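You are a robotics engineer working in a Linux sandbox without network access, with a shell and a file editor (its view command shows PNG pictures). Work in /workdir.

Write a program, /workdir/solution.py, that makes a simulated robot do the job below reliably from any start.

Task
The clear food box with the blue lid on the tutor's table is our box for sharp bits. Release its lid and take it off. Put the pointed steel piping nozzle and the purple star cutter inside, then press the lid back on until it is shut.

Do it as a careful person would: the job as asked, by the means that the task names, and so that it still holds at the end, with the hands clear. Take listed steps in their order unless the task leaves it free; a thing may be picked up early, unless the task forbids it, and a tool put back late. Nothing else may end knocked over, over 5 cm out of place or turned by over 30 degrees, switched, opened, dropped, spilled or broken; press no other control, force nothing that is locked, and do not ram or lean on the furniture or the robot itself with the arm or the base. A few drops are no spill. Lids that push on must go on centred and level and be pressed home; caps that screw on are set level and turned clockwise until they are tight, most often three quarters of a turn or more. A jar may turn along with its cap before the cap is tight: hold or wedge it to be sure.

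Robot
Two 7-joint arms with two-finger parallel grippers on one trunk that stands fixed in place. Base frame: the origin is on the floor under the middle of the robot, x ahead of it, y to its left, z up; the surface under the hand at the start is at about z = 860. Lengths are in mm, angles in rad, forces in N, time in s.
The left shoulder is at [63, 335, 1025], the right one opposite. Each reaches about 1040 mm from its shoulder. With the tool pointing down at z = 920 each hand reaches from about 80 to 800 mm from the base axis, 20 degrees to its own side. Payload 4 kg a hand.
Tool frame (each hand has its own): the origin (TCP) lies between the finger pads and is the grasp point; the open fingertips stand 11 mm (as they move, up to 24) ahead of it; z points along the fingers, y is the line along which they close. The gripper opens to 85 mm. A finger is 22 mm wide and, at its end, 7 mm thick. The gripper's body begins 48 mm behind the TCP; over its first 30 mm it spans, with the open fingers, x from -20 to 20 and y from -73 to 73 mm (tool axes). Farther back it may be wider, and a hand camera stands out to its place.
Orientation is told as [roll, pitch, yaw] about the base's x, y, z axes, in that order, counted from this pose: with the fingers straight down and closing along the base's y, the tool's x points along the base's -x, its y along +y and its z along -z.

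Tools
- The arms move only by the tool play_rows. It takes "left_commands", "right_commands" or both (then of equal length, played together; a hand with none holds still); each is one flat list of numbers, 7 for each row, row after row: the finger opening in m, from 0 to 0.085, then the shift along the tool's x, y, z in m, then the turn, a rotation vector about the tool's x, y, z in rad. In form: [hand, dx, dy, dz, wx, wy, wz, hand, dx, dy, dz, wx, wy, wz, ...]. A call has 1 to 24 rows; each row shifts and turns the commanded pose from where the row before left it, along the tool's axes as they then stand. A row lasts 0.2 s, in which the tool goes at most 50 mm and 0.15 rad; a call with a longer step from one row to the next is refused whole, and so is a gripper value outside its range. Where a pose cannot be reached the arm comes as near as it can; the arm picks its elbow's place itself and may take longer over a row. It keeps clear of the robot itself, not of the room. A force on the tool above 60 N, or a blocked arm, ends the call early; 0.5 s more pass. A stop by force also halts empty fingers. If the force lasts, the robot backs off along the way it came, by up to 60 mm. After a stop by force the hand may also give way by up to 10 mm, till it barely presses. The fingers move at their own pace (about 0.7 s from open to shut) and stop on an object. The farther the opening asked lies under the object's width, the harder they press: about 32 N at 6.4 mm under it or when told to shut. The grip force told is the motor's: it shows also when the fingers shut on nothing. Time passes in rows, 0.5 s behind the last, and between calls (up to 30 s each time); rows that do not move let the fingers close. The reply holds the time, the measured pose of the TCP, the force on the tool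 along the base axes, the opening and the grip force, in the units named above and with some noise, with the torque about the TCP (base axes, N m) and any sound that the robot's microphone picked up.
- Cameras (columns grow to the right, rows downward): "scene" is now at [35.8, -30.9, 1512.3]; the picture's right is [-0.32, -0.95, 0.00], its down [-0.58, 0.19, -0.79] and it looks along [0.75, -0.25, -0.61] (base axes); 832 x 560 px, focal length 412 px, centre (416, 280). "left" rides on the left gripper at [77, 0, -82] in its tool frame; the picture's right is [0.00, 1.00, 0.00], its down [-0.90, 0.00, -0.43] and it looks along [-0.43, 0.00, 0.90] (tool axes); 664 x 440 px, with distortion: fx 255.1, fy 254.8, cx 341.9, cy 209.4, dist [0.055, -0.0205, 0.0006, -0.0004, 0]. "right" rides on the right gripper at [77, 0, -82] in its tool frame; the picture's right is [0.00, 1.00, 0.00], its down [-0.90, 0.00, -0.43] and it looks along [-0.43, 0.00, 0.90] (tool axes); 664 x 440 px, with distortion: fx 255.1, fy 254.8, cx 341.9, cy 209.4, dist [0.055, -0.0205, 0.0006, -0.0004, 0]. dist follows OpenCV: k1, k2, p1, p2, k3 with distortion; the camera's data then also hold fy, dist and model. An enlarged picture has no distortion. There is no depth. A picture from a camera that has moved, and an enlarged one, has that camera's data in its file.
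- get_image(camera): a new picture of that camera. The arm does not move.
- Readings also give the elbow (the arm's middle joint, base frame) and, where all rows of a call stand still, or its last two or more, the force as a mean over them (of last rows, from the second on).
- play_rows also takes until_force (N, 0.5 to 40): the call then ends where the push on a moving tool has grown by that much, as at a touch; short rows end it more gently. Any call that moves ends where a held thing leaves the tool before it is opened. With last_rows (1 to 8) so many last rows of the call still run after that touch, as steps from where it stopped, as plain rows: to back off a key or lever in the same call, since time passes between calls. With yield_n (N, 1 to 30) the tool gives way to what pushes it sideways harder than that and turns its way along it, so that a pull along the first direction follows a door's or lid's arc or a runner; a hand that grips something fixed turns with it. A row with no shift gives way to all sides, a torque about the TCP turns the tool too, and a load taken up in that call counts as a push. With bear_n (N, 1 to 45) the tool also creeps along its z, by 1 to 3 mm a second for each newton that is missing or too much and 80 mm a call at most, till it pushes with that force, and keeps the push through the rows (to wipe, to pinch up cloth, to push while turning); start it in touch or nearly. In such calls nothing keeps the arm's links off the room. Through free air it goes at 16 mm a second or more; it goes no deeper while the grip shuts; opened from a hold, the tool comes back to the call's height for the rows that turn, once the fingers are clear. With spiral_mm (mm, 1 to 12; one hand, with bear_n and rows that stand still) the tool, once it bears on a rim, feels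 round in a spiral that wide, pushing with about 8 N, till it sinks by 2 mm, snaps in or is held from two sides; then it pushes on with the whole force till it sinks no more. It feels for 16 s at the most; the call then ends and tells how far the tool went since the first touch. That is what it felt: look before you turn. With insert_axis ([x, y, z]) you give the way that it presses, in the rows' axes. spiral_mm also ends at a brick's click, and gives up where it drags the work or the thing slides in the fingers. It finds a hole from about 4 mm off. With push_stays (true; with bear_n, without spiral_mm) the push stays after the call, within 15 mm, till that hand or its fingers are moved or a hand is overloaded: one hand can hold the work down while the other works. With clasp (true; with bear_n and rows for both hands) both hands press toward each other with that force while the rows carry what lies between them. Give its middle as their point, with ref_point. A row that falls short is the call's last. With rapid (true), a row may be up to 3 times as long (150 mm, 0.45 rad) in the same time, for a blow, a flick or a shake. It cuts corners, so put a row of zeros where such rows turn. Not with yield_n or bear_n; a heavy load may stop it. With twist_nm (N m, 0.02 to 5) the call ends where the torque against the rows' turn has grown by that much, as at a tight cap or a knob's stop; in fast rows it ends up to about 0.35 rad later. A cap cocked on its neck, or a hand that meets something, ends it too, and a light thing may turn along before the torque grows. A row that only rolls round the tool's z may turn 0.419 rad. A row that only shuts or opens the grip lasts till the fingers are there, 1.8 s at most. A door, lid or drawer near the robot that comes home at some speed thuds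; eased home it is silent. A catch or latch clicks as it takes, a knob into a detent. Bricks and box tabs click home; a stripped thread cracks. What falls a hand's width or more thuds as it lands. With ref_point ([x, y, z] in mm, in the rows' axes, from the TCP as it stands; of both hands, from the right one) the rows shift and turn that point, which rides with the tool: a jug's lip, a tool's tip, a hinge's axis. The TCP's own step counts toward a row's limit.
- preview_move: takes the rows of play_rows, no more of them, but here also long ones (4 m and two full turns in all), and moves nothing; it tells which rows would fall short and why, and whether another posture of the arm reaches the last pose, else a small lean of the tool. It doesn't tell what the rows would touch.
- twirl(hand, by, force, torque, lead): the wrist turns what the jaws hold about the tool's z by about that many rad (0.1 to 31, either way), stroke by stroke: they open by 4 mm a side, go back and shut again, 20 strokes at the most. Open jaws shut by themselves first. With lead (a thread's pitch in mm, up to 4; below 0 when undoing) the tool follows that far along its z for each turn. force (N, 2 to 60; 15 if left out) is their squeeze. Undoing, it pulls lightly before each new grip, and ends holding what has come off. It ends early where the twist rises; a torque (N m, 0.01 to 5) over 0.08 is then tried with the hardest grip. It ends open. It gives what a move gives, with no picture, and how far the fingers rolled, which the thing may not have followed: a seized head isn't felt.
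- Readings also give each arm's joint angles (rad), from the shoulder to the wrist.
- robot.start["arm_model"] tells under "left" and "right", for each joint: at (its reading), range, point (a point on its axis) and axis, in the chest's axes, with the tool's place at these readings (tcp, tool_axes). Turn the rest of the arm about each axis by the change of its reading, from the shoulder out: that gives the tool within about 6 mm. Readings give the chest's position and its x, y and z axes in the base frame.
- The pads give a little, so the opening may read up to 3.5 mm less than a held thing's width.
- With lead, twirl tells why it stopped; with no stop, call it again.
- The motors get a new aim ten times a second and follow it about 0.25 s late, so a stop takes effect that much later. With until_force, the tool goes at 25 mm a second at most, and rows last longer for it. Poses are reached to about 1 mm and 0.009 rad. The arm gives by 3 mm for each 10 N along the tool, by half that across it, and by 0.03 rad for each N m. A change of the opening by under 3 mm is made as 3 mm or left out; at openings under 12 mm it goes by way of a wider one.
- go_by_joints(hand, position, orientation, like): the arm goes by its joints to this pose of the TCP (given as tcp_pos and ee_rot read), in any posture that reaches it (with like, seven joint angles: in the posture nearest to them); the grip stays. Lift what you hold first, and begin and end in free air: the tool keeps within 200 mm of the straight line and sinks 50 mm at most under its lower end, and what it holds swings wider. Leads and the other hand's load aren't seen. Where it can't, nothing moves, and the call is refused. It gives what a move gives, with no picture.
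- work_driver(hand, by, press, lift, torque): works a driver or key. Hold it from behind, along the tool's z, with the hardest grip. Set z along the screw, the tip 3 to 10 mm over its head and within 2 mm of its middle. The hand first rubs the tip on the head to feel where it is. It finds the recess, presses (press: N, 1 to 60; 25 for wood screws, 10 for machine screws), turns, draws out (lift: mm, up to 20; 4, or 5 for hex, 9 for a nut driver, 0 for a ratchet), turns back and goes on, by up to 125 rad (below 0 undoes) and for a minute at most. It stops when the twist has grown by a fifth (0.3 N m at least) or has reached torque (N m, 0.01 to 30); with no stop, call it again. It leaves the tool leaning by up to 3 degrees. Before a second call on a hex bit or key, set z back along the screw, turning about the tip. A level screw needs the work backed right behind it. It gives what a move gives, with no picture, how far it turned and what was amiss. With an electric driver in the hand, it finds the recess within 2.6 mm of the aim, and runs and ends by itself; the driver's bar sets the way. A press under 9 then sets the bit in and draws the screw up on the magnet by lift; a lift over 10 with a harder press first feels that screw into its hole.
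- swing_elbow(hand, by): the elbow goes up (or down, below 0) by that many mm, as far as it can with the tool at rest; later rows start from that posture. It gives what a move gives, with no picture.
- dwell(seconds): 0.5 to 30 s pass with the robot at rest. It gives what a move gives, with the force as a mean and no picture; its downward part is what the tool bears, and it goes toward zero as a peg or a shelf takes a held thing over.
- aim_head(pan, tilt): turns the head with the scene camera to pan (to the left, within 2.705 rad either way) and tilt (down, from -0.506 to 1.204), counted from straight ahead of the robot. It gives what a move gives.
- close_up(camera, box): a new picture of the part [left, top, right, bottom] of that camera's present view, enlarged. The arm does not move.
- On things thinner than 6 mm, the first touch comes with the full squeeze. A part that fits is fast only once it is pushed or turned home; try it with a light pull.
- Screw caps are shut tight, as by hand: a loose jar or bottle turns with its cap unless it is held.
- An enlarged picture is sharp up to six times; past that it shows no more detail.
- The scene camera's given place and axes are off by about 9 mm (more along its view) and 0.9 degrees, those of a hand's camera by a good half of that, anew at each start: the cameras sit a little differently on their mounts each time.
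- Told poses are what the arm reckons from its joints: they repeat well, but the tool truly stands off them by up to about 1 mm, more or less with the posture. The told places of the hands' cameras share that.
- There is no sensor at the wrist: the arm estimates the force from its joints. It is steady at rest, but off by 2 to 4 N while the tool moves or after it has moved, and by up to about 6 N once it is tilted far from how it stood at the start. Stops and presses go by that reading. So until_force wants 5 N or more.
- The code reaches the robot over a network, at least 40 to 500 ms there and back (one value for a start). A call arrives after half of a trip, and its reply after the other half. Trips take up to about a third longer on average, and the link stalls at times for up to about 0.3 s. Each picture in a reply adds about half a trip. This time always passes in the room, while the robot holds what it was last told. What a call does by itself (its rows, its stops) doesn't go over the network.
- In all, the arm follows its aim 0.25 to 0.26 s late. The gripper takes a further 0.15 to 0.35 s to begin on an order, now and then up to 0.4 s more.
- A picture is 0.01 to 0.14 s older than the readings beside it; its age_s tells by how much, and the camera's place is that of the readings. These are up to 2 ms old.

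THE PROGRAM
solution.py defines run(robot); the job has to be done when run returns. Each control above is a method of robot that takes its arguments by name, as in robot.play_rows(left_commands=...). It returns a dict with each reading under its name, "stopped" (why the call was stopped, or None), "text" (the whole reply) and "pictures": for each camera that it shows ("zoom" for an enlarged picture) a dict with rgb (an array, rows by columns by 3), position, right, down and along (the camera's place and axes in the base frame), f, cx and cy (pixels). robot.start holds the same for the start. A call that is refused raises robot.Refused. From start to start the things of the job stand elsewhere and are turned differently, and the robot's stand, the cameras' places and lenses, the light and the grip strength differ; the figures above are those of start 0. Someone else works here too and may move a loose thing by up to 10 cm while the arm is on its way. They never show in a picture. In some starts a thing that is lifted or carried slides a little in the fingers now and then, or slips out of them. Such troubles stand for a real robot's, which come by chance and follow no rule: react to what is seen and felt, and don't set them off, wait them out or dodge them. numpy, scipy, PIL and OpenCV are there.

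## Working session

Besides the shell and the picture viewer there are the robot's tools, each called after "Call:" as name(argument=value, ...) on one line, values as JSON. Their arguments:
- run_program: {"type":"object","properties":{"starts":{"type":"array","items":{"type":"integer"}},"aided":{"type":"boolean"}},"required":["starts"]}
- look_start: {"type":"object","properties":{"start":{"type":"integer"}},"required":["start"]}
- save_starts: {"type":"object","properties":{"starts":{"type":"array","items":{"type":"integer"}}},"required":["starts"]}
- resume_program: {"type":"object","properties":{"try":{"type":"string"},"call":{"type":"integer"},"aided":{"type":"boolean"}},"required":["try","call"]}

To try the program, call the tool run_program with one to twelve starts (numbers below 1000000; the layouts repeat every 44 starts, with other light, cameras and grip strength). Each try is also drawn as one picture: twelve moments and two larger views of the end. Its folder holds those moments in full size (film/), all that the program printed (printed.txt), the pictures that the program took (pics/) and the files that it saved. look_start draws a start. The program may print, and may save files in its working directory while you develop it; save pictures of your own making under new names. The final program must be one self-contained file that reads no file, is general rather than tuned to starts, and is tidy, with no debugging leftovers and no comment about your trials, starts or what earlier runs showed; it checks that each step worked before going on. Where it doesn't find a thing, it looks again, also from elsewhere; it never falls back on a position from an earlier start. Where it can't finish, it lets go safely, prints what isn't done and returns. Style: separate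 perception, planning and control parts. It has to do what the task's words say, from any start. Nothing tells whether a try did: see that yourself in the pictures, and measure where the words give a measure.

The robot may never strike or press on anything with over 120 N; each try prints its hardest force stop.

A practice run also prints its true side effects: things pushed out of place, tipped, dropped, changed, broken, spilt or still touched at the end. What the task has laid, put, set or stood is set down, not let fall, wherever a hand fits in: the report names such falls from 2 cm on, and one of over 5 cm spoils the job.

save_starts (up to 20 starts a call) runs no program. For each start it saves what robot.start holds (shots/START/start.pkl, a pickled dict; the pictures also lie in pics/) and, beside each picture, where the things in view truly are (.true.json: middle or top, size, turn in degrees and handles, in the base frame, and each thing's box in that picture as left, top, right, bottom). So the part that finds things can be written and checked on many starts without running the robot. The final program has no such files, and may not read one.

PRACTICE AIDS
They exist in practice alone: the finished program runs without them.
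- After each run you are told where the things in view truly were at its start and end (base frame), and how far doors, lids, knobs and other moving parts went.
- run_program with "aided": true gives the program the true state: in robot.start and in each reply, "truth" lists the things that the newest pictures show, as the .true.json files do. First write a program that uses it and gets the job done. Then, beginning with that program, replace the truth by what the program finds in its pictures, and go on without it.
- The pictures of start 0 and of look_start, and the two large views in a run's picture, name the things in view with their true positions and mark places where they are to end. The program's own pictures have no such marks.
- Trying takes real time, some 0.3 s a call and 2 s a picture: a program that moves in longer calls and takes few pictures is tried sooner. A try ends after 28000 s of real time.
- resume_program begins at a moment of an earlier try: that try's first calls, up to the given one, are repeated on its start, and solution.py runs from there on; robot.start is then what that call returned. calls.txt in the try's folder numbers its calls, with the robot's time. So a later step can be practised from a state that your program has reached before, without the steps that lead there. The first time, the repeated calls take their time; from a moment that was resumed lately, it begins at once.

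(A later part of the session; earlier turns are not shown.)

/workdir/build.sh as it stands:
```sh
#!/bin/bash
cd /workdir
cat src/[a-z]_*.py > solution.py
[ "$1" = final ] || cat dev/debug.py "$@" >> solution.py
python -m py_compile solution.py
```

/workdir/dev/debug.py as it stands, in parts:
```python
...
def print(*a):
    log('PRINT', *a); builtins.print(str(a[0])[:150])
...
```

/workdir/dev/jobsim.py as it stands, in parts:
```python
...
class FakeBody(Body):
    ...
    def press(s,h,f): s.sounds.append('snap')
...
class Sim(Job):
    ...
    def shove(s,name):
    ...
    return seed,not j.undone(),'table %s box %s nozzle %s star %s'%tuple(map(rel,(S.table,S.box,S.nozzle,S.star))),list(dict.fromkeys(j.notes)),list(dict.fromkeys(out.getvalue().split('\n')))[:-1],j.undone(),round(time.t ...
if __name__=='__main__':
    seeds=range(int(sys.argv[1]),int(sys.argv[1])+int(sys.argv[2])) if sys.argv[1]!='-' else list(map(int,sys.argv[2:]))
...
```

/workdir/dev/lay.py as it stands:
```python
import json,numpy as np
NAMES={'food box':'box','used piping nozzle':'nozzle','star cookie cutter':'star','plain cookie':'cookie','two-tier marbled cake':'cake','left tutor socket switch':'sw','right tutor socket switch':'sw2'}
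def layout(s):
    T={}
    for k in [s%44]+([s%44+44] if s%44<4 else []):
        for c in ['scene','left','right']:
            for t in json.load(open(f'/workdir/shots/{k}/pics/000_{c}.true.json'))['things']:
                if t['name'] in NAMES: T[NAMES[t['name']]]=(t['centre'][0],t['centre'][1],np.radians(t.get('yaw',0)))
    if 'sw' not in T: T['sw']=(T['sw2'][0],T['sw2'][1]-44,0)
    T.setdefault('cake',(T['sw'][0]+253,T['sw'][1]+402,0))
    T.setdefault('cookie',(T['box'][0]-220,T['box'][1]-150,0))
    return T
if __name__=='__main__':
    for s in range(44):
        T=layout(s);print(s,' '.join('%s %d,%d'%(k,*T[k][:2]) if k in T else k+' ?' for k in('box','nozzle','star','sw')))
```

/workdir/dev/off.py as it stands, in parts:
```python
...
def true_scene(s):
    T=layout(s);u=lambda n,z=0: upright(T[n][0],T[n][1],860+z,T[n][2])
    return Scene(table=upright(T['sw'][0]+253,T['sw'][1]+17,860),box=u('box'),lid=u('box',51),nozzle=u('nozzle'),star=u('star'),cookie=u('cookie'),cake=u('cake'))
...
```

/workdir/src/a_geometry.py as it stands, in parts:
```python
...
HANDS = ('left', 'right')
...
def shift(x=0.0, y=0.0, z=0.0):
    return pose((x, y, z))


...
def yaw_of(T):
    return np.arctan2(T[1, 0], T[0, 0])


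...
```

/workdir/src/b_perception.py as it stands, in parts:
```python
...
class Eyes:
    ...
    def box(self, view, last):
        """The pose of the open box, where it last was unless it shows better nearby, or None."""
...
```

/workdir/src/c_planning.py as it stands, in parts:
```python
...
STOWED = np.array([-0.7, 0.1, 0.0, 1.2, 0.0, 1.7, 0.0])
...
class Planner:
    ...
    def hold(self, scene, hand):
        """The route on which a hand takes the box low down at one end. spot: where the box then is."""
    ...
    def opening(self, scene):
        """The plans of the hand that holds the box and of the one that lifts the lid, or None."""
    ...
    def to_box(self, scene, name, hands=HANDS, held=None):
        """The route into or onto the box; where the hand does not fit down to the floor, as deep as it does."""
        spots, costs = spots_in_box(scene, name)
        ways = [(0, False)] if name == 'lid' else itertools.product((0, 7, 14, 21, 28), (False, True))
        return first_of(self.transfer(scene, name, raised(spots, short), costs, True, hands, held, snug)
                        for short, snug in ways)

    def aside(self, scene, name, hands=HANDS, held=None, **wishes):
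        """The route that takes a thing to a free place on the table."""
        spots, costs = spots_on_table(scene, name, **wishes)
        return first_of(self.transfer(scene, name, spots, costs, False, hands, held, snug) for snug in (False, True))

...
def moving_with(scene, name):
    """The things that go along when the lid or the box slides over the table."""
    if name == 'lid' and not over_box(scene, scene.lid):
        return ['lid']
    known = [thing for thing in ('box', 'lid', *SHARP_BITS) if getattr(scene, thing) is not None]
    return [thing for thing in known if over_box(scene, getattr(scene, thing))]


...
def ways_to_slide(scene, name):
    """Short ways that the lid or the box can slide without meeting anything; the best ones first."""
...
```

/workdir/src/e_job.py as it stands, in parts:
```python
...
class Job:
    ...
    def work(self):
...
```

```bash
cd /workdir && sed -n 1,330p src/e_job.py
```

```text
# =====================================================================================
# The job
# =====================================================================================

ATTEMPTS = 30


class Job:
    """Looks at the table, does the step that is due, and repeats that until the box is shut."""

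    def __init__(self, robot):
        self.body = Body(robot)
        self.scene = Scene(table=upright(570, 0, TABLE_Z))
        self.eyes = Eyes(self.body, self.scene)
        self.planner = Planner(robot.start, self.body.posture)
        self.to_measure = [*HANDS, 'scene']
        self.lid_shut = True
        self.boxed = set()
        self.icing_rays = []
        self.begun = []

    def undone(self):
        steps = [f'the {name} is not in the box' for name in SHARP_BITS if name not in self.boxed]
        return steps + ['the lid is not shut'] * (not self.lid_shut)

    def work(self):
        for attempt in range(ATTEMPTS):
            self.begun = []
            try:
                self.stow()
                if self.to_measure:
                    self.measure_cameras(OUTLOOKS[attempt % len(OUTLOOKS)])
                self.survey()
                if not self.undone():
                    return
                self.next_step()
            except Trouble as trouble:
                print(f'Trouble: {trouble}.')
                self.planner.shunned += self.begun[-1:]
                self.let_go()

    def next_step(self):
        scene = self.scene
        loose = [name for name in SHARP_BITS if name not in self.boxed]
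        if self.lid_shut:
            self.open_box()
        elif over_box(scene, scene.lid) and not loose:
            self.press_lid()
        elif not lid_is_parked(scene) or any(lid_covers(scene, name) for name in loose):
            self.park_lid()
        elif loose:
            self.put_in(loose[0])
        else:
            self.put_lid_on()

    # ---------------------------------------------------------------------------------
    # Getting about

    def travel(self, hand, goal, other_arm=None):
        """Bring the empty hand to a posture."""
        stops = self.planner.way(hand, goal, self.body.openings[hand], self.scene, other_arm)
        if stops is None:
            raise Trouble(f'there is no free way for the {hand} arm')
        for stop in stops:
            now = self.body.posture(hand)
            for posture in np.linspace(now, stop, int(np.abs(stop - now)[:6].max() / 1.2) + 2)[1:]:
                self.body.swing(hand, self.planner.arms[hand].forward(posture[None])[0][0], posture)

    def stow(self, hands=HANDS, other_arm=None):
        for hand in hands:
            if np.abs(self.body.posture(hand) - STOWED).max() > 0.15:
                self.travel(hand, STOWED, other_arm)

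    def begin(self, plan, other_arm=None):
        """Go to the first pose of a plan, with the other arm out of the way unless it is at work."""
        if plan is None:
            raise Trouble('no hand has a free route')
        self.begun.append(plan.poses[0])
        if other_arm is None:
            self.stow([other_hand(plan.hand)])
        self.body.jaws(plan.hand, plan.opening)
        self.travel(plan.hand, plan.postures[0], other_arm)
        return plan

    def approach(self, name, make_plan, leeways=(10,), other_arm=None):
        """Go to a thing and look at it. Returns the plan, set right by what the hand's camera sees.

        Each look, the second from close by, has to agree with the one before within its leeway:
        the thing may be on the move.
        """
        for _ in range(4):
            planned, tipped = getattr(self.scene, name), self.scene.tipped
            plan = self.begin(make_plan(), other_arm)
            poses, self.icing_rays = plan.poses.copy(), []
            for look, leeway in enumerate(leeways):
                expected = getattr(self.scene, name)
                if look:
                    self.body.move(plan.hand, poses[look], STEADY)
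                if not self.locate(name, self.eyes.look(plan.hand)):
                    raise Trouble(f'the {plan.hand} hand does not see the {name}')
                distance, angle = apart(expected, getattr(self.scene, name))
                if distance > leeway or angle > 0.2 or tipped != self.scene.tipped:
                    self.body.move(plan.hand, plan.poses[0])
                    break
                poses[:4] = getattr(self.scene, name) @ inverse(planned) @ plan.poses[:4]
            else:
                return replace(plan, poses=poses)
        raise Trouble(f'the {name} does not stay in its place')

    def let_go(self):
        """Set down whatever is held, and draw the hands back from the table."""
        for hand in sorted(HANDS, key=self.body.gap):
            try:
                if self.body.holds(hand):
                    self.body.feel(hand, raised(self.body.tool(hand), -150), SLOW)
                    self.body.jaws(hand, min(self.body.gap(hand) + 8, WIDE_OPEN))
                tool = self.body.tool(hand)
                if tool[2, 3] < TABLE_Z + 110:
                    self.body.move(hand, tool @ shift(z=-65), SLOW)
                    self.body.move(hand, raised(self.body.tool(hand), 30), STEADY)
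            except Trouble as trouble:
                print(f'Trouble while letting go: {trouble}.')

    # ---------------------------------------------------------------------------------
    # Looking

    def find_table(self):
        for pan in (0, 0.2, -0.2):
            self.body.call('aim_head', pan=pan, tilt=0.88)
            view = self.eyes.look('scene')
            table = find_table(view, self.scene.table)
            if table is not None:
                self.scene.table = table
                return
        raise Trouble('the table is not seen')

    def measure_cameras(self, outlook):
        """Find out how each camera sits on its mount, with the shut lid as the mark."""
        self.find_table()
        self.survey(('lid',))
        while self.to_measure[0] != 'scene':
            self.measure_hand_camera(self.to_measure[0], outlook)
            self.to_measure.pop(0)
        self.stow()
        sighting = self.eyes.lid(self.eyes.look('scene'), LID_SHUT_Z, ANYHOW)
        if sighting is not None:
            self.eyes.mounts['scene'] = solve_mount([sighting], self.scene.lid, [0.3, 0.3, 0.003],
                                                    [7, 7, 11] + [0.01] * 3, 15.0)[0]
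        self.to_measure.pop(0)
        self.find_table()

    def measure_hand_camera(self, hand, outlook):
        stances = [(150, -1.1), (150, 1.1), (75, 1.1), (75, -1.1)]
        plan = self.planner.views(self.scene, self.scene.lid[:3, 3] + 10 * UP, stances, [hand], outlook)
        sightings = []
        for tool in self.begin(plan).poses[:len(stances)]:
            self.body.move(hand, tool)
            sightings.append(self.eyes.lid(self.eyes.look(hand), LID_SHUT_Z, ANYHOW))
        if None in sightings:
            raise Trouble(f'the {hand} hand does not see the lid')
        guess = levelled(sightings[-1].pose, LID_SHUT_Z)
        mount, lid, misfit = solve_mount(sightings, guess, [30, 30, 0.2], [6, 6, 8] + [0.01] * 3)
        if misfit > 3:
            raise Trouble(f'the views of the {hand} hand do not agree')
        self.eyes.mounts[hand] = mount
        self.scene.lid, self.scene.box = lid, levelled(lid, 0)

    def survey(self, names=('lid', 'box', *SHARP_BITS)):
        """Look from the head for everything that matters; what is not seen, the hands look for."""
        scene, view = self.scene, self.eyes.look('scene')
        for name, found in [('cake', find_cake(view, scene.table)), ('cookie', find_cookie(view, scene.table))]:
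            if found is not None:
                setattr(scene, name, found)
        missing = []
        for name in names:
            covered = name == 'box' and (self.lid_shut or not lid_is_parked(scene))
            if not (covered or name in self.boxed or self.locate(name, view)):
                missing.append(name)
        for name in missing:
            if not lid_covers(scene, name):
                self.search(name)

    def search(self, name):
        """Look for a thing with the hands' cameras: where it was last seen, then all over the table."""
        last = getattr(self.scene, name)
        places = apply(self.scene.table, cuboid([200, 40, -120], [0, 280, -280], [0]))
        looks = [(last[:3, 3], outlook) for outlook in OUTLOOKS[:2] if last is not None]
        looks += [(place, outlook) for outlook in OUTLOOKS[:2] for place in places]
        if not any(self.look_for(name, place, 190, HANDS, outlook) for place, outlook in looks):
            raise Trouble(f'the {name} is not to be found')

    def look_for(self, name, place, distance, hands, outlook):
        """Point a hand's camera at a place. Returns whether it sees the thing."""
        plan = self.planner.views(self.scene, place, [(distance, 0)], hands, outlook)
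        return plan is not None and self.locate(name, self.eyes.look(self.begin(plan).hand))

    def locate(self, name, view):
        """Look for a thing in a picture and note its pose. Returns whether it was seen."""
        found = getattr(self, 'locate_' + name)(view)
        if found is None:
            return False
        last = getattr(self.scene, name)
        if last is not None and name != 'nozzle':
            flat_star = name == 'star' and name not in self.scene.tipped
            found = turned_like(found, last, 5 if flat_star else 2)
        if name == 'box':
            for bit in self.boxed:
                setattr(self.scene, bit, found @ inverse(last) @ getattr(self.scene, bit))
        setattr(self.scene, name, found)
        if name == 'lid' and (self.lid_shut or lid_is_seated(found)):
            self.scene.box = levelled(found, 0)
        return True

    def locate_lid(self, view):
        if self.lid_shut:
            trusted = view.camera in HANDS and not self.to_measure
            sighting = self.eyes.lid(view, LID_SHUT_Z, ON_A_LEVEL if trusted else ANYHOW)
            return sighting and on_level(sighting, LID_SHUT_Z)
        sighting = self.eyes.lid(view, np.clip(self.scene.lid[2, 3] - TABLE_Z, 20, 50), ANYHOW)
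        if sighting and lid_is_parked(replace(self.scene, lid=sighting.pose)):
            return on_level(sighting, LID_PARKED_Z)
        return sighting and sighting.pose

    def locate_box(self, view):
        """The head sees the clear box less well than the hands; it only tells if the box was moved."""
        found = self.eyes.box(view, self.scene.box)
        if found is not None and view.camera == 'scene':
            distance, angle = apart(found, self.scene.box)
            return self.scene.box if distance < 8 and angle < 0.1 else found
        return found

    def ground_along(self, name, ray):
        """How high over the table the ground is on which a sharp bit is seen along a ray."""
        on_lid = LID_PARKED_Z + LID_DISH_Z
        if lid_is_parked(self.scene) and over_lid(self.scene, pose(at_height(ray, TABLE_Z + on_lid + 10)), -4):
            return on_lid
        return BOX_FLOOR_Z * (name in self.boxed)

    def locate_star(self, view):
        seen = self.eyes.star(view, partial(self.ground_along, 'star'))
        if seen is None:
            return None
        self.note_tipped('star', seen[1])
        return seen[0]

    def note_tipped(self, name, tipped):
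        self.scene.tipped = self.scene.tipped | {name} if tipped else self.scene.tipped - {name}

    def locate_nozzle(self, view):
        """Two looks from one hand tell the icing's height, and so whether the nozzle stands or lies."""
        seen = self.eyes.icing(view)
        if seen is None:
            return None
        near, ray = seen
        floor = TABLE_Z + self.ground_along('nozzle', ray)
        self.icing_rays = [*self.icing_rays, ray][-2:] if view.camera in HANDS else []
        if len(self.icing_rays) == 2:
            icing, miss = meeting_point(self.icing_rays)
            if miss < 2.5 and 0 < icing[2] - floor < ICING_Z + 10:
                self.note_tipped('nozzle', icing[2] - floor < (ICING_Z + LYING_ICING_Z) / 2)
        if 'nozzle' in self.scene.tipped:
            return lying_nozzle(near, at_height(ray, floor + LYING_ICING_Z))
        return upright(*at_height(ray, floor + ICING_Z)[:2], floor)

    def lid_in_hand(self, hand, grip):
        """The tool's pose in the frame of the lid that it holds. Glare can feign a slight turn of it."""
        view, guess = self.eyes.look(hand), self.body.tool(hand) @ inverse(grip)
        sighting = fit_lid(view, guess, ANYHOW)
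        if abs(yaw_of(inverse(guess) @ sighting.pose)) < 0.055:
            sighting = fit_lid(view, guess, UNTURNED)
        if sighting.support < 0.3:
            raise Trouble('the lid is not seen in the hand')
        return inverse(sighting.pose) @ self.body.tool(hand)

    # ---------------------------------------------------------------------------------
    # The lid

    def open_box(self):
        """One hand holds the box down while the other lifts the lid's edge until it lets go."""
        body, planner, scene = self.body, self.planner, self.scene
        if planner.opening(scene) is None:
            self.make_room()
            return
        hold = self.approach('lid', lambda: (planner.opening(scene) or [None])[0], (10, 6))
        holder, lifter = hold.hand, other_hand(hold.hand)
        body.move(holder, hold.poses[1], STEADY, exactly=True)
        body.move(holder, hold.poses[2], SLOW)
        body.grip(holder, 76, 6)
        width, holding_arm = body.gap(holder), planner.arm_balls(holder, body.posture(holder))

        pinch = self.approach('lid', lambda: planner.pinch(scene, lifter, holding_arm), other_arm=holding_arm)
        self.pinch_lid(pinch)
        lid = self.pop_lid(lifter, pinch.grip)
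        if abs(body.gap(holder) - width) > 3:
            raise Trouble('the box has slipped from the hand that holds it')

        # The lid would jam on a box that cannot give way while it is unhooked.
        body.jaws(holder, WIDE_OPEN)
        lifted = self.unhook_lid(lifter, lid, pinch.grip)
        body.grip(holder, width, 6)
        if body.feel(lifter, lifted, SLOW, 10.0):
            raise Trouble('the lid has not come off')
        self.lid_shut = False

        body.jaws(holder, WIDE_OPEN)
        body.move(holder, hold.poses[1], SLOW)
        body.move(holder, hold.poses[0], STEADY)
        self.stow([holder], planner.arm_balls(lifter, body.posture(lifter)))
        self.lay_lid_down(lifter, pinch.grip)

    def pinch_lid(self, plan):
        """Pinch the edge of the lid on the box; deeper in if the lower finger misses the skirt."""
        body, hand, inwards = self.body, plan.hand, (plan.poses[2] @ inverse(plan.grip))[:3, 1]
        body.sounds.clear()
        for deeper in (1, 4):
            beside, pinching = shift(*(deeper * inwards)) @ plan.poses[1:3]
            body.move(hand, beside, STEADY, exactly=True)
            body.move(hand, pinching, SLOW)
            body.jaws(hand, 0)
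            if abs(body.gap(hand) - 21) < 4:
                return
            body.jaws(hand, 40)
        raise Trouble('the fingers miss the edge of the lid')

    def pop_lid(self, hand, grip):
        """Pull the pinched edge up little by little until the lid pops. Returns where it rests."""
        body = self.body
        shut = body.tool(hand) @ inverse(grip)
```

```bash
cd /workdir && sed -n 330,600p src/e_job.py; cat dev/debug.py; cat dev/chaos.py; nproc
```

```text
        shut = body.tool(hand) @ inverse(grip)
        for _ in range(6 if self.lid_shut else 3):
            if 'pop' not in body.sounds:
                body.move(hand, raised(body.tool(hand), 2.5), CREEPING)
        self.lid_shut &= 'pop' not in body.sounds
        if self.lid_shut:
            raise Trouble('the lid has not let go')
        return raised(shut, LID_RESTING_Z - LID_SHUT_Z)

    def unhook_lid(self, hand, lid, grip):
        """Tip the pinched lid and draw it back from the rim. Returns the pose to lift it to."""
        tipped, drawn_back, lifted = unhooking(lid) @ grip
        self.body.move(hand, tipped, SLOW)
        self.body.move(hand, drawn_back, SLOW)
        return lifted

    def make_room(self):
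        """Set aside a sharp bit that is in the way of the hands that open the box."""
        for names in (['nozzle'], ['star'], SHARP_BITS):
            plans = self.planner.opening(replace(self.scene, **dict.fromkeys(names)))
            if plans:
                hands = np.vstack([swept(plan.poses[None], hand_balls(WIDE_OPEN))[0][0] for plan in plans])
                self.set_aside(min(names, key=lambda name: apart(getattr(self.scene, name), self.scene.box)[0]),
                               keep_free=hands)
                return
        self.slide(self.planner.opening)

    def touch(self, plan):
        """Bring shut fingers down on the lid or the box's floor."""
        self.body.jaws(plan.hand, 0)
        self.body.move(plan.hand, plan.poses[1], STEADY)
        if not self.body.feel(plan.hand, raised(plan.poses[2], -12)):
            raise Trouble('the fingertips feel nothing')

    def slide(self, route):
        """Slide the lid or the box over the table, so that a route that is wanted becomes possible."""
        body, scene = self.body, self.scene
        names = ['lid'] if over_box(scene, scene.lid) else ['lid', 'box']
        name = next((name for name in names if self.planner.slide(scene, name, route)), None)
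        if name is None:
            raise Trouble('no hand has a free route')
        plan = self.approach(name, lambda: self.planner.slide(scene, name, route))
        self.touch(plan)
        way = (plan.spot - getattr(scene, name))[:3, 3] * [1, 1, 0]
        body.drag(plan.hand, way)
        for thing in moving_with(scene, name):
            setattr(scene, thing, shift(*way) @ getattr(scene, thing))
        body.move(plan.hand, raised(body.tool(plan.hand), 20), SLOW)
        body.move(plan.hand, shift(*way) @ plan.poses[0], STEADY)

    def prepare_route(self, name):
        """No route takes a thing to the box: lay it down in a better place, or slide the lid or the box."""
        planner = self.planner
        if not planner.halfway(self.scene, name):
            self.slide(lambda scene: planner.to_box(scene, name) or planner.halfway(scene, name))
        elif name == 'lid':
            self.park_lid(near=self.scene.box)
        else:
            self.set_aside(name, near=self.scene.box)

    def take_lid(self, make_plan):
        """Slide one finger under the loose lid's skirt, pinch the edge and lift it."""
        body, parked = self.body, lid_is_parked(self.scene)
        plan = self.approach('lid', make_plan, (10,) if parked else (15, 10))
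        hand, under = plan.hand, under_skirt(self.scene.lid, plan.poses[2])
        beside = plan.poses[1] @ inverse(plan.poses[2]) @ under
        body.move(hand, raised(beside, 2), STEADY, exactly=True)
        body.move(hand, raised(beside, -2), CREEPING)
        body.move(hand, under, CREEPING)
        body.grip(hand, 21, 4)
        lifted = raised(body.tool(hand), 12)
        if not lid_is_parked(self.scene):
            lifted = self.unhook_lid(hand, body.tool(hand) @ inverse(plan.grip), plan.grip)
        body.move(hand, lifted, SLOW)
        return plan

    def park_lid(self, **wishes):
        parking = partial(self.planner.aside, name='lid', **wishes)
        if lid_leans(self.scene) or parking(self.scene) is None:
            self.slide(parking)
            return
        plan = self.take_lid(lambda: parking(self.scene))
        self.lay_lid_down(plan.hand, plan.grip, **wishes)

    def route_from_here(self, route, name, hand, held):
        """A route for a thing as it sits in the fingers, or None."""
        setattr(self.scene, name, self.body.tool(hand) @ inverse(held))
        return route(self.scene, name, [hand], held)

    def lay_lid_down(self, hand, grip, **wishes):
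        """Set the lid down level; if it hangs too far for that, with its far edge first."""
        body, parking = self.body, partial(self.planner.aside, **wishes)
        plan = self.route_from_here(parking, 'lid', hand, self.lid_in_hand(hand, grip))
        if plan is None:
            body.move(hand, raised(body.tool(hand), 30), STEADY)
            plan = self.route_from_here(parking, 'lid', hand, grip)
            if plan is None:
                raise Trouble('there is no free route for the lid')
            plan.poses[3:5] = raised(plan.poses[3:5], 30)
        self.carry(plan)
        if not body.feel(hand, raised(plan.poses[5], 12), SLOW, 8.0):
            body.feel(hand, raised(plan.poses[5], -1))
        body.jaws(hand, LID_JAWS, step_of(lid_jaws_shift(body.tool(hand))))
        self.leave_lid(hand, plan.spot)

    def leave_lid(self, hand, spot):
        """Draw the lower finger out from under the lid's skirt."""
        self.scene.lid = spot
        self.body.move(hand, spot @ shift(y=-20, z=1) @ inverse(spot) @ self.body.tool(hand), 2 * CREEPING)
        self.body.move(hand, self.body.tool(hand) @ shift(z=-75), STEADY)

    def put_lid_on(self):
        scene, closing = self.scene, partial(self.planner.to_box, self.scene, 'lid')
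        plan = closing()
        if plan is None:
            self.prepare_route('lid')
            return
        rim = scene.box[:3, 3] + RIM_Z * UP
        if not any(self.look_for('box', rim, 100, [hand], outlook)
                   for hand in (plan.hand, other_hand(plan.hand)) for outlook in OUTLOOKS):
            raise Trouble('the open box is not seen')
        plan = self.take_lid(lambda: closing([plan.hand]) or closing())
        brought = self.bring_lid(plan.hand, plan.grip)
        if not (brought and self.hook_lid(brought)):
            self.lay_lid_down(plan.hand, plan.grip)
            raise Trouble('the lid has not gone onto the box')

    def bring_lid(self, hand, grip):
        """Carry the lid over the box, by a new route whenever it slides in the fingers.

        Returns the last plan with the grip as it now is, or None if there is no route.
        """
        held = self.lid_in_hand(hand, grip)
        for _ in range(3):
            plan = self.route_from_here(self.planner.to_box, 'lid', hand, held)
            if plan is None:
                break
            self.carry(plan)
            held = self.lid_in_hand(hand, held)
            if apart(held, plan.grip)[1] < 0.06:
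                return replace(plan, grip=held)
        return None

    def hook_lid(self, plan):
        """Lower the lid's near edge in front of the rim and seat it. Returns whether it went down."""
        body, hand = self.body, plan.hand
        for aside in (0, 2.5, -2.5):
            seat = plan.spot @ shift(x=aside)
            over, hooked = hooking(seat)[:2] @ plan.grip
            body.move(hand, raised(over, -10), SLOW, exactly=True)
            if not body.feel(hand, hooked) or apart(body.tool(hand), hooked)[0] < 3:
                self.seat_lid(hand, seat, plan.grip)
                return True
            body.move(hand, raised(body.tool(hand), 10), SLOW)
        return False

    def seat_lid(self, hand, seat, held):
        """Push the hooked lid snug, lower its far edge and let go of it."""
        body, stages = self.body, hooking(seat)[1:] @ held
        body.trace(hand, stages[:-1], [CREEPING, 2 * CREEPING, 2 * CREEPING])
        body.feel(hand, stages[-1])
        seat = levelled(body.tool(hand) @ inverse(held), LID_RESTING_Z)
        self.scene.box = levelled(seat, 0)
        body.jaws(hand, LID_JAWS)
        self.leave_lid(hand, seat)

    def press_lid(self):
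        """Press the lid's middle with shut fingers until it snaps home."""
        body, scene = self.body, self.scene
        plan = self.approach('lid', lambda: self.planner.press(scene))
        hand = plan.hand
        if not lid_is_seated(scene.lid, 0.09):
            self.park_lid()
            return
        self.touch(plan)
        body.press(hand, 34.0)
        self.lid_shut = 'snap' in body.sounds
        body.move(hand, raised(body.tool(hand), 20), SLOW)
        body.move(hand, plan.poses[0], STEADY)
        if not self.lid_shut:
            self.open_box()

    # ---------------------------------------------------------------------------------
    # The sharp bits

    def take(self, name, make_plan):
        body = self.body
        plan = self.approach(name, make_plan, (10, 4))
        body.move(plan.hand, plan.poses[1], SLOW)
        body.feel(plan.hand, plan.poses[2], SLOW, 8.0)
        body.grip(plan.hand, grips_for(name, self.scene).width, 6)
        return plan

    def carry(self, plan):
        for tool in plan.poses[3:5]:
            self.body.move(plan.hand, tool, STEADY)
            if not self.body.holds(plan.hand):
                raise Trouble(f'the {plan.hand} hand lost what it held')

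    def set_down(self, name, plan, floor):
        """Lower a thing until it touches, let go of it and draw back upwards."""
        body, hand = self.body, plan.hand
        down = raised(plan.poses[5], TABLE_Z + floor - plan.spot[2, 3])
        body.move(hand, plan.poses[4], SLOW, exactly=True)
        if not body.feel(hand, raised(down, 12), SLOW):
            body.feel(hand, raised(down, -1.5))
        if body.tool(hand)[2, 3] - down[2, 3] > 30:
            body.move(hand, plan.poses[4], SLOW)
            return False
        body.jaws(hand, body.gap(hand) + 6)
        body.move(hand, plan.poses[6], SLOW)
        setattr(self.scene, name, levelled(plan.spot, floor))
        return True

    def set_aside(self, name, **wishes):
        plan = self.take(name, lambda: self.planner.aside(self.scene, name, **wishes))
        self.carry(plan)
        if not self.set_down(name, plan, 0):
            raise Trouble(f'something is in the way under the {name}')

    def put_in(self, name):
        scene, planner = self.scene, self.planner
        if over_box(scene, getattr(scene, name), 12):
            self.search(name)
            if over_box(scene, getattr(scene, name)):
                self.boxed.add(name)
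                return
        if planner.to_box(scene, name) is None:
            self.prepare_route(name)
            return
        plan = self.take(name, lambda: planner.to_box(scene, name))
        for _ in range(3):
            planned = scene.box
            self.carry(plan)
            if not self.locate('box', self.eyes.look(plan.hand)):
                self.locate('box', self.eyes.look('scene'))
            moved = scene.box @ inverse(planned)
            close = apart(planned, scene.box)[0] < 10
            if close and self.set_down(name, replace(plan, poses=moved @ plan.poses, spot=moved @ plan.spot),
                                       BOX_FLOOR_Z):
                break
            plan = self.route_from_here(planner.to_box, name, plan.hand, plan.grip)
            if plan is None:
                raise Trouble(f'there is no free route for the {name}')
        else:
            raise Trouble(f'the {name} does not go into the box')
        self.boxed.add(name)
        self.icing_rays = []
        view = self.eyes.look(plan.hand)
        self.locate('box', view)
        if not (self.locate(name, view) and over_box(scene, getattr(scene, name), 5)):
            self.boxed.remove(name)


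def run(robot):
    job = Job(robot)
    job.work()
    undone = job.undone()
    print('Not done: ' + ', '.join(undone) + '.' if undone else 'Done: both sharp bits are in the shut box.')


# ---- development only
import builtins, time, traceback, sys
np.set_printoptions(suppress=True, precision=1, linewidth=200)
_log = open('log.txt', 'w')
_clock = [0.0]
def log(*a): builtins.print('%6.1f' % _clock[0], *a, file=_log, flush=True)
def print(*a):
    log('PRINT', *a); builtins.print(str(a[0])[:150])
def fmt(T):
    if T is None: return 'None'
    return '(%.1f %.1f %.1f y%.1f t%.1f)' % (*T[:3, 3], np.degrees(yaw_of(T)), np.degrees(tilt_of(T)))
_truth = {}
_NAMES = {'food box': 'box', 'used piping nozzle': 'nozzle', 'star cookie cutter': 'star', 'lid': 'lid'}
_ncall = [0]
_call = Body.call
def call(self, control, **kw):
    reply = _call(self, control, **kw); _clock[0] = reply.get('clock', _clock[0]); _ncall[0] += 1
    T = reply.get('truth')
    if T:
        for t in (T.get('things', T) if isinstance(T, dict) else T):
            if t['name'] in _NAMES: _truth[_NAMES[t['name']]] = (t['centre'], t.get('yaw'), t.get('tilt'), round(_clock[0]))
    h = kw.get('hand') or next((x for x in HANDS if x + '_commands' in kw), None)
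    extra = [l for l in reply['text'].split('\n') if not l.startswith(('left_', 'right_', 'chest', 'head ', 'clock', 'stopped')) and 'allow a turn' not in l and l.strip()]
    if h:
        log('   #%d' % _ncall[0], control[:4], h[0], len(kw.get(h + '_commands', [])) // 7, {k: v for k, v in kw.items() if k in ('until_force', 'bear_n')} or '', reply[h + '_tcp_pos'], reply[h + '_ee_rot'], 'F', reply[h + '_contact_force'], 'M', reply[h + '_moment'], 'gap', reply[h + '_finger_gap'], ('STOP ' + reply['stopped'][:90]) if reply['stopped'] else '', [e[:120] for e in extra] or '')
    return reply
Body.call = call
def wrap(cls, name, show=None):
    f = getattr(cls, name)
    def g(self, *a, **k):
        if show is None: log('>>', name, *[x for x in a if isinstance(x, str)], '#%d' % _ncall[0])
        r = f(self, *a, **k)
        if show: show(self, r, *a, **k)
        return r
    setattr(cls, name, g)
for _n in 'hook_lid seat_lid open_box make_room take_lid park_lid lay_lid_down put_lid_on press_lid slide prepare_route set_aside put_in let_go search survey set_down'.split(): wrap(Job, _n)
wrap(Job, 'locate', lambda s, r, name, view: log(' = ', name, view.camera, r and fmt(getattr(s.scene, name)), 'TIPPED' if name in s.scene.tipped else '', 'truth', _truth.get(name)))
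wrap(Job, 'lid_in_hand', lambda s, r, hand, grip: log(' =  in hand', step_of(grip @ inverse(r)) * [1, 1, 1, 57.3, 57.3, 57.3], fmt(s.body.tool(hand) @ inverse(r)), _truth.get('lid')))
wrap(Job, 'begin', lambda s, r, *a, **k: log(' -  plan', r.hand, 'cost %.1f' % r.cost, fmt(r.spot), r.postures[0].round(2).tolist(), s.body.posture(r.hand).round(2).tolist()))
_solve = solve_mount
def solve_mount(*a):
    r = _solve(*a); log(' =  mount', step_of(r[0]) * [1, 1, 1, 1000, 1000, 1000], fmt(r[1]), 'misfit %.2f' % r[2], [round(float(s.support), 2) for s in a[0]], _truth.get('lid')); return r
_fit = fit_outline
_spot_box = spot_box
def spot_box(*a):
    r = _spot_box(*a); _supports.append(round(float(r[1]), 2)); return r
def fit_outline(view, image, shape, *a, **k):
    r = _fit(view, image, shape, *a, **k); _supports.append(round(float(r.support), 2)); return r
_supports = []
for _n in ('lid', 'box', 'star'):
    def _show(s, r, *a, _n=_n, **k):
        log('      fit', _n, _supports[-3:]); _supports.clear()
    wrap(Eyes, _n, _show)
_meet = meeting_point
def meeting_point(rays):
    r = _meet(rays); log('      icing', r[0], '%.1f' % r[1]); return r
import pickle, copy
_meta = []
_vinit = View.__init__
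def _vi(self, camera, picture, *a):
    _vinit(self, camera, picture, *a); self.key = int(np.asarray(picture['rgb']).astype(np.int64).sum())
    if _meta and _open[0]: _meta[-1]['zoom_keys'].append(self.key)
View.__init__ = _vi
_open = [False]
def _record(kind, eyes, view, **kw):
    sc = eyes.scene
    _meta.append(dict(kind=kind, key=view.key, zoom_keys=[], camera=view.camera, told=view.told, f=view.f, mount=eyes.mounts[view.camera], scene=dict(vars(sc)), truth=copy.deepcopy(_truth), t=_clock[0], **kw))
    pickle.dump(_meta, open('meta.pkl', 'wb'))
for _n in ('lid', 'box', 'star', 'icing'):
    def _mk(_n, f):
        def g(self, view, *a):
            _record(_n, self, view, args=a if _n != 'star' else (0,)); _open[0] = True
            try: return f(self, view, *a)
            finally:
                _open[0] = False; pickle.dump(_meta, open('meta.pkl', 'wb'))
        return g
    setattr(Eyes, _n, _mk(_n, getattr(Eyes, _n)))
_run = run
def run(robot):
    t = time.process_time()
    try: _run(robot)
    except BaseException:
        log(traceback.format_exc()); raise
    log('END cpu %.0f calls %d' % (time.process_time() - t, _ncall[0]))

# ---- development only: let a carried thing fall on purpose, to practise the recovery
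ATTEMPTS = 14
_carry = Job.carry
_chaos = {}
def carry(self, plan):
    body, hand = self.body, plan.hand
    if not _chaos:
        r = np.random.default_rng(int(abs(body.robot.start['left_tcp_pos'][0]) * 10 + abs(body.robot.start['right_tcp_pos'][1]) * 1000))
        _chaos.update(r=r, what=r.choice(CHAOS), lids=0)
    r, gap = _chaos['r'], body.gap(hand)
    kind = 'star' if gap > 40 else 'nozzle' if gap < 18 else 'lid%d' % _chaos['lids']
    if kind.startswith('lid'): _chaos['lids'] += 1
    if kind != _chaos['what']: return _carry(self, plan)
    _chaos['what'] = None
    body.move(hand, plan.poses[3], STEADY)
    there = stations(plan.poses[3][None], plan.poses[4][None], 20)[0][r.integers(21)]
    body.move(hand, there, STEADY)
    if not kind.startswith('lid'):
        try: body.move(hand, raised(there, 10) @ turn(y=r.choice([-0.4, 0.4]), x=r.uniform(-.3, .3)), STEADY)
        except Trouble: pass
    print('CHAOS drop', kind); builtins.print(kind)
    if kind.startswith('lid'):
        body.jaws(hand, 32); body.move(hand, body.tool(hand) @ shift(z=-25), BRISK)
    else: body.jaws(hand, gap + 8)
    raise Trouble('dropped')
Job.carry = carry
2
```

```bash
cd /workdir && cat /tmp/att.py; ./build.sh /tmp/att.py; cat dev/off.py 2>/dev/null || find . -name off.py | xargs cat; cat py
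cat > /tmp/prof.py <<'E'
import sys; sys.path.insert(0,'/workdir/dev')
import jobsim, cProfile, pstats, signal, traceback
from jobsim import *
seed=int(sys.argv[1])
def h(*a): raise KeyboardInterrupt
signal.signal(signal.SIGALRM,h); signal.alarm(int(sys.argv[2]))
j=Sim(seed)
for n in 'open_box put_in put_lid_on press_lid prepare_route make_room'.split():
    def g(s,*a,_n=n,**k): print(round(time.time()-t0),_n,a,flush=True); return getattr(Job,_n)(s,*a,**k)
    setattr(Sim,n,g)
t0=time.time()
p=cProfile.Profile()
try: p.runcall(j.work)
except KeyboardInterrupt: pass
print(j.notes)
pstats.Stats(p).sort_stats('cumtime').print_stats(28)
E
./py /tmp/prof.py 1 120 2>&1 | cut -c1-170
```

```text
ATTEMPTS = 14
import sys,json,glob,pickle,time
sys.path.insert(0,'/workdir/dev')
for _f in sorted(glob.glob('/workdir/src/[a-z]_*.py')): exec(compile(open(_f).read(),_f,'exec'))
from lay import layout
np.set_printoptions(suppress=True,precision=2,linewidth=170)
def load(f):
    f=f[:-4] if f.endswith('.png') else f
    P=json.load(open(f+'.json'));P['rgb']=cv2.imread(f+'.png')[:,:,::-1].copy();return P
def true_scene(s):
    T=layout(s);u=lambda n,z=0: upright(T[n][0],T[n][1],860+z,T[n][2])
    return Scene(table=upright(T['sw'][0]+253,T['sw'][1]+17,860),box=u('box'),lid=u('box',51),nozzle=u('nozzle'),star=u('star'),cookie=u('cookie'),cake=u('cake'))
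def start_of(f): return int(f.split('_start')[1].split('/')[0].split('_')[0])
def save(name,im):
    cv2.imwrite(name,np.clip(im,0,255)[...,::-1].astype('u1') if im.ndim==3 else np.clip(im,0,255).astype('u1'))
def overlay(s,shape,scale=1):
    im=np.clip(s.view.rgb,0,255).astype('u1');im=cv2.resize(im,None,fx=scale,fy=scale)
    pts,_=outline_samples(s.view,shape,s.pose,2.0,LID_FLAPS if shape is LID_SHAPE else ())
    for p in s.view.project(apply(s.pose,pts)): cv2.circle(im,tuple(((p+.5)*scale).round().astype(int)),1,(255,0,0),-1)
    for p in s.pixels: cv2.circle(im,tuple(((p+.5)*scale).round().astype(int)),1,(0,255,0),-1)
    return im
def mount(*v): return nudge(np.array(v)/[1,1,1,1000,1000,1000])
#!/bin/bash
OMP_NUM_THREADS=1 OPENBLAS_NUM_THREADS=1 PYTHONPATH=/workdir/dev:$PYTHONPATH exec python "$@"
1 open_box ()
2 put_in ('nozzle',)
9 put_in ('star',)
11 put_lid_on ()
11 prepare_route ('lid',)
Trouble: no hand has a free route.
43 put_lid_on ()
43 prepare_route ('lid',)
Trouble: no hand has a free route.
73 put_lid_on ()
73 prepare_route ('lid',)
Trouble: no hand has a free route.
105 put_lid_on ()
105 prepare_route ('lid',)
['[box moved [-54.  16.]]', 'slide', 'slide', 'slide', 'slide']
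         15180802 function calls (15180406 primitive calls) in 119.990 seconds

   Ordered by: cumulative time
   List reduced from 368 to 28 due to restriction <28>

   ncalls  tottime  percall  cumtime  percall filename:lineno(function)
        1    0.000    0.000  119.993  119.993 /workdir/src/e_job.py:28(work)
        7    0.000    0.000  118.922   16.989 /workdir/src/e_job.py:44(next_step)
     11/7    0.000    0.000  118.921   16.989 /tmp/prof.py:9(g)
   191/21    0.001    0.000  117.763    5.608 {built-in method builtins.next}
        4    0.000    0.000  108.708   27.177 /workdir/src/e_job.py:441(put_lid_on)
        4    0.000    0.000  108.668   27.167 /workdir/src/e_job.py:380(prepare_route)
        4    0.000    0.000  105.417   26.354 /workdir/dev/jobsim.py:78(_g)
        4    0.000    0.000  105.417   26.354 /workdir/src/e_job.py:364(slide)
        4    0.000    0.000  105.417   26.354 /workdir/src/e_job.py:368(<genexpr>)
        7    0.008    0.001  105.417   15.060 /workdir/src/c_planning.py:513(slide)
      443    0.148    0.000   74.719    0.169 /workdir/src/c_planning.py:300(choose)
      187    0.000    0.000   71.828    0.384 /workdir/src/c_planning.py:530(first_of)
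      187    0.084    0.000   71.821    0.384 /workdir/src/c_planning.py:416(transfer)
       61    0.001    0.000   62.540    1.025 /workdir/src/c_planning.py:490(halfway)
       62    0.004    0.000   62.355    1.006 /workdir/src/c_planning.py:485(aside)
      123    0.002    0.000   61.824    0.503 /workdir/src/c_planning.py:488(<genexpr>)
       57    0.001    0.000   59.988    1.052 /workdir/src/e_job.py:384(<lambda>)
     1251    0.317    0.000   58.676    0.047 /workdir/src/c_planning.py:280(crowding)
     3594    1.276    0.000   55.973    0.016 /workdir/src/c_planning.py:171(clearances)
     6281    9.411    0.001   49.420    0.008 /workdir/src/c_planning.py:44(track)
      105    0.595    0.006   45.291    0.431 /workdir/src/c_planning.py:495(press)
    34759   26.771    0.001   41.626    0.001 /workdir/src/c_planning.py:128(distance)
      293    0.001    0.000   41.201    0.141 /workdir/src/c_planning.py:526(best_of)
  835/623    0.004    0.000   41.200    0.066 {built-in method builtins.min}
      315    0.011    0.000   40.399    0.128 /workdir/src/c_planning.py:509(<genexpr>)
      596    0.006    0.000   19.556    0.033 /workdir/src/c_planning.py:456(part_costs)
    22987   16.297    0.001   18.812    0.001 /workdir/src/c_planning.py:30(forward)
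    36164   15.194    0.000   15.194    0.000 /workdir/src/b_perception.py:101(rounded_distance)
```

```bash
cd /workdir && cat > /tmp/t.py <<'E'
from jobsim import *
seed=int(sys.argv[1])
j=Sim(seed)
class Stop(Exception): pass
def g(s,*a): raise Stop
Sim.prepare_route=g
try: j.work()
except Stop: pass
S=j.scene; P=j.planner
f=lambda T:'(%.0f %.0f %.0f y%.0f)'%(*T[:3,3],np.degrees(yaw_of(T)))
for n in 'table box lid nozzle star cake cookie'.split(): print(n,f(getattr(S,n)))
ways=ways_to_slide(S,'box'); print(len(ways))
for w in ways:
    after=replace(S,**{t:shift(*w)@getattr(S,t) for t in moving_with(S,'box')})
    t=time.time(); p=P.press(S,'box',w); t1=time.time(); q=P.to_box(after,'lid'); t2=time.time()
    print(w,bool(p),bool(q),'%.1f %.1f'%(t1-t,t2-t1))
E
./py /tmp/t.py 1
```

```text
table (575 50 860 y0)
box (574 -4 860 y90)
lid (645 -230 870 y-90)
nozzle (574 46 864 y-90)
star (574 -20 864 y-173)
cake (575 435 860 y90)
cookie (408 -170 860 y90)
40
[41.57 17.22  0.  ] False True 0.4 0.1
[31.82 31.82  0.  ] False True 0.5 0.1
[73.91 30.61  0.  ] False True 0.3 0.1
[17.22 41.57  0.  ] False False 0.4 0.0
[80.  0.  0.] False True 0.3 0.1
[45.  0.  0.] False True 0.4 0.1
[56.57 56.57  0.  ] False True 0.3 0.1
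[ 0. 45.  0.] False False 0.4 0.0
[-17.22  41.57   0.  ] False False 0.4 0.0
[30.61 73.91  0.  ] False True 0.4 0.1
[110.87  45.92   0.  ] False True 0.2 0.1
[ 41.57 -17.22   0.  ] False True 0.4 0.1
[-31.82  31.82   0.  ] False False 0.5 0.0
[ 0. 80.  0.] False False 0.4 0.0
[120.   0.   0.] False True 0.2 0.1
[84.85 84.85  0.  ] False True 0.3 0.1
[-41.57  17.22   0.  ] False False 0.5 0.0
[-30.61  73.91   0.  ] False False 0.5 0.0
[-45.   0.   0.] False False 0.5 0.0
[ 45.92 110.87   0.  ] False True 0.3 0.1
[-41.57 -17.22   0.  ] False False 0.5 0.0
[-56.57  56.57   0.  ] False False 0.4 0.0
[ 73.91 -30.61   0.  ] False True 0.3 0.1
[ 31.82 -31.82   0.  ] False True 0.4 0.1
[  0. 120.   0.] False False 0.3 0.0
[-31.82 -31.82   0.  ] False False 0.4 0.0
[-73.91  30.61   0.  ] False False 0.4 0.0
[-45.92 110.87   0.  ] False False 0.4 0.0
[-17.22 -41.57   0.  ] False False 0.5 0.0
[ 17.22 -41.57   0.  ] False True 0.4 0.1
[-80.   0.   0.] False False 0.5 0.0
[ -0. -45.   0.] False False 0.4 0.0
[-84.85  84.85   0.  ] False False 0.5 0.0
[-73.91 -30.61   0.  ] False False 0.4 0.0
[110.87 -45.92   0.  ] False True 0.2 0.1
[-56.57 -56.57   0.  ] False False 0.4 0.0
[-110.87   45.92    0.  ] False False 0.4 0.0
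[-30.61 -73.91   0.  ] False False 0.4 0.0
[-120.    0.    0.] False False 0.4 0.0
[ -45.92 -110.87    0.  ] False False 0.4 0.0
```

```bash
cd /workdir && cat > /tmp/t.py <<'E'
from jobsim import *
def one(seed):
    j=Sim(seed); S=j.scene; P=j.planner
    for h in HANDS: j.body.q[h]=STOWED.copy()
    vars(S).update(vars(true_scene(seed%44)))
    j.shove('box')
    op=bool(P.opening(S)); holds=[bool(P.hold(S,h)) for h in HANDS]
    E=replace(S,nozzle=None,star=None)
    op2=op or bool(P.opening(E))
    holds2=[bool(P.hold(E,h)) for h in HANDS]
    pk=P.aside(E,'lid')
    cl=pk and bool(P.to_box(replace(E,lid=pk.spot),'lid'))
    return seed,S.box[:2,3].round().tolist(),round(np.degrees(yaw_of(S.box))),'open',op,op2,'hold',holds,holds2,'park',bool(pk),'close',cl
if __name__=='__main__':
    with mp.Pool(2) as P:
        n=0
        for r in P.imap(one,range(130)):
            if not(r[4] and r[-1]): print(*r,flush=True)
E
time ./py /tmp/t.py
```

```text
0 [729.0, -2.0] 90 open False True hold [False, False] [False, True] park True close True
1 [616.0, 21.0] 90 open True True hold [False, True] [False, True] park True close False
2 [702.0, 58.0] 90 open True True hold [False, True] [False, True] park True close False
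3 [656.0, -227.0] 90 open True True hold [True, True] [True, True] park True close False
4 [549.0, -206.0] 90 open False True hold [True, True] [True, True] park False close None
5 [718.0, 51.0] 90 open False True hold [False, True] [False, True] park True close True
6 [660.0, -12.0] 90 open True True hold [False, True] [False, True] park True close False
10 [658.0, -17.0] 90 open True True hold [False, True] [False, True] park True close False
11 [597.0, 84.0] 90 open True True hold [False, True] [False, True] park True close False
15 [535.0, -89.0] 90 open False False hold [False, True] [False, True] park False close None
16 [767.0, 76.0] 90 open True True hold [False, True] [False, True] park True close False
18 [654.0, -142.0] 90 open True True hold [True, True] [True, True] park True close False
19 [726.0, -180.0] 90 open False True hold [True, True] [True, True] park True close True
20 [604.0, -88.0] 90 open True True hold [True, True] [True, True] park True close False
21 [553.0, -103.0] 90 open False True hold [True, True] [True, True] park True close False
23 [616.0, -264.0] 90 open False True hold [True, True] [True, True] park True close False
28 [543.0, -197.0] 90 open True True hold [True, True] [True, True] park False close None
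30 [532.0, 27.0] 90 open False False hold [False, True] [False, True] park False close None
31 [596.0, -205.0] 90 open True True hold [True, True] [True, True] park True close False
32 [716.0, -36.0] 90 open True True hold [False, True] [False, True] park True close False
34 [548.0, 16.0] 90 open False False hold [False, True] [False, True] park False close None
36 [692.0, 75.0] 90 open True True hold [False, True] [False, True] park True close False
38 [649.0, -100.0] 90 open True True hold [True, True] [True, True] park True close False
41 [671.0, -5.0] 90 open True True hold [False, True] [False, True] park True close False
45 [727.0, -35.0] 90 open True True hold [False, True] [False, True] park True close False
46 [668.0, 188.0] 90 open True True hold [False, True] [False, True] park True close False
47 [652.0, -227.0] 90 open True True hold [True, True] [True, True] park True close False
48 [639.0, -303.0] 90 open True True hold [True, True] [True, True] park True close False
49 [767.0, 50.0] 90 open False True hold [False, True] [False, True] park True close True
51 [581.0, 86.0] 90 open True True hold [False, True] [False, True] park True close False
52 [733.0, 121.0] 90 open False True hold [False, True] [False, True] park True close True
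56 [690.0, -251.0] 90 open True True hold [False, True] [True, True] park True close False
66 [485.0, 53.0] 90 open False False hold [False, True] [False, True] park False close None
67 [565.0, -198.0] 90 open True True hold [True, True] [True, True] park True close False
68 [618.0, 41.0] 90 open True True hold [True, True] [True, True] park True close False
70 [604.0, -80.0] 90 open True True hold [True, True] [True, True] park True close False
75 [588.0, -212.0] 90 open True True hold [True, True] [True, True] park True close False
78 [572.0, -11.0] 90 open False False hold [False, True] [False, True] park True close False
79 [678.0, -238.0] 90 open False True hold [True, False] [True, True] park True close False
83 [585.0, -213.0] 90 open True True hold [True, True] [True, True] park False close None
84 [577.0, -33.0] 90 open True True hold [False, True] [False, True] park True close False
87 [759.0, -92.0] 90 open True True hold [False, True] [False, True] park True close False
89 [663.0, 93.0] 90 open True True hold [False, True] [False, True] park True close False
91 [567.0, -106.0] 90 open True True hold [True, True] [True, True] park True close False
92 [590.0, -189.0] 90 open True True hold [True, True] [True, True] park True close False
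94 [596.0, 120.0] 90 open False False hold [False, True] [False, True] park True close True
99 [601.0, 107.0] 90 open True True hold [False, True] [False, True] park True close False
100 [612.0, -93.0] 90 open True True hold [True, True] [True, True] park True close False
101 [649.0, -52.0] 90 open True True hold [True, False] [True, True] park True close False
108 [562.0, -44.0] 90 open False False hold [False, True] [False, True] park True close False
109 [637.0, -222.0] 90 open True True hold [True, True] [True, True] park True close False
111 [547.0, -196.0] 90 open True True hold [True, True] [True, True] park False close None
112 [628.0, 159.0] 90 open False False hold [False, True] [False, True] park True close False
114 [512.0, 14.0] 90 open False False hold [False, True] [False, True] park False close None
116 [601.0, -109.0] 90 open True True hold [True, True] [True, True] park True close False
117 [576.0, -21.0] 90 open True True hold [True, True] [True, True] park True close False
118 [509.0, 15.0] 90 open False False hold [False, True] [False, True] park False close None
119 [578.0, -183.0] 90 open True True hold [True, True] [True, True] park True close False
120 [679.0, 110.0] 90 open True True hold [False, True] [False, True] park True close False
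121 [667.0, -292.0] 90 open True True hold [True, True] [True, True] park True close False
122 [601.0, 72.0] 90 open True True hold [False, True] [False, True] park True close False
123 [641.0, -209.0] 90 open True True hold [True, True] [True, True] park True close False
125 [625.0, -35.0] 90 open True True hold [False, True] [False, True] park True close False
126 [608.0, -31.0] 90 open True True hold [False, True] [False, True] park True close False
127 [600.0, -74.0] 90 open True True hold [False, True] [False, True] park True close False
real	1m43.476s
user	3m21.490s
sys	0m1.342s
```

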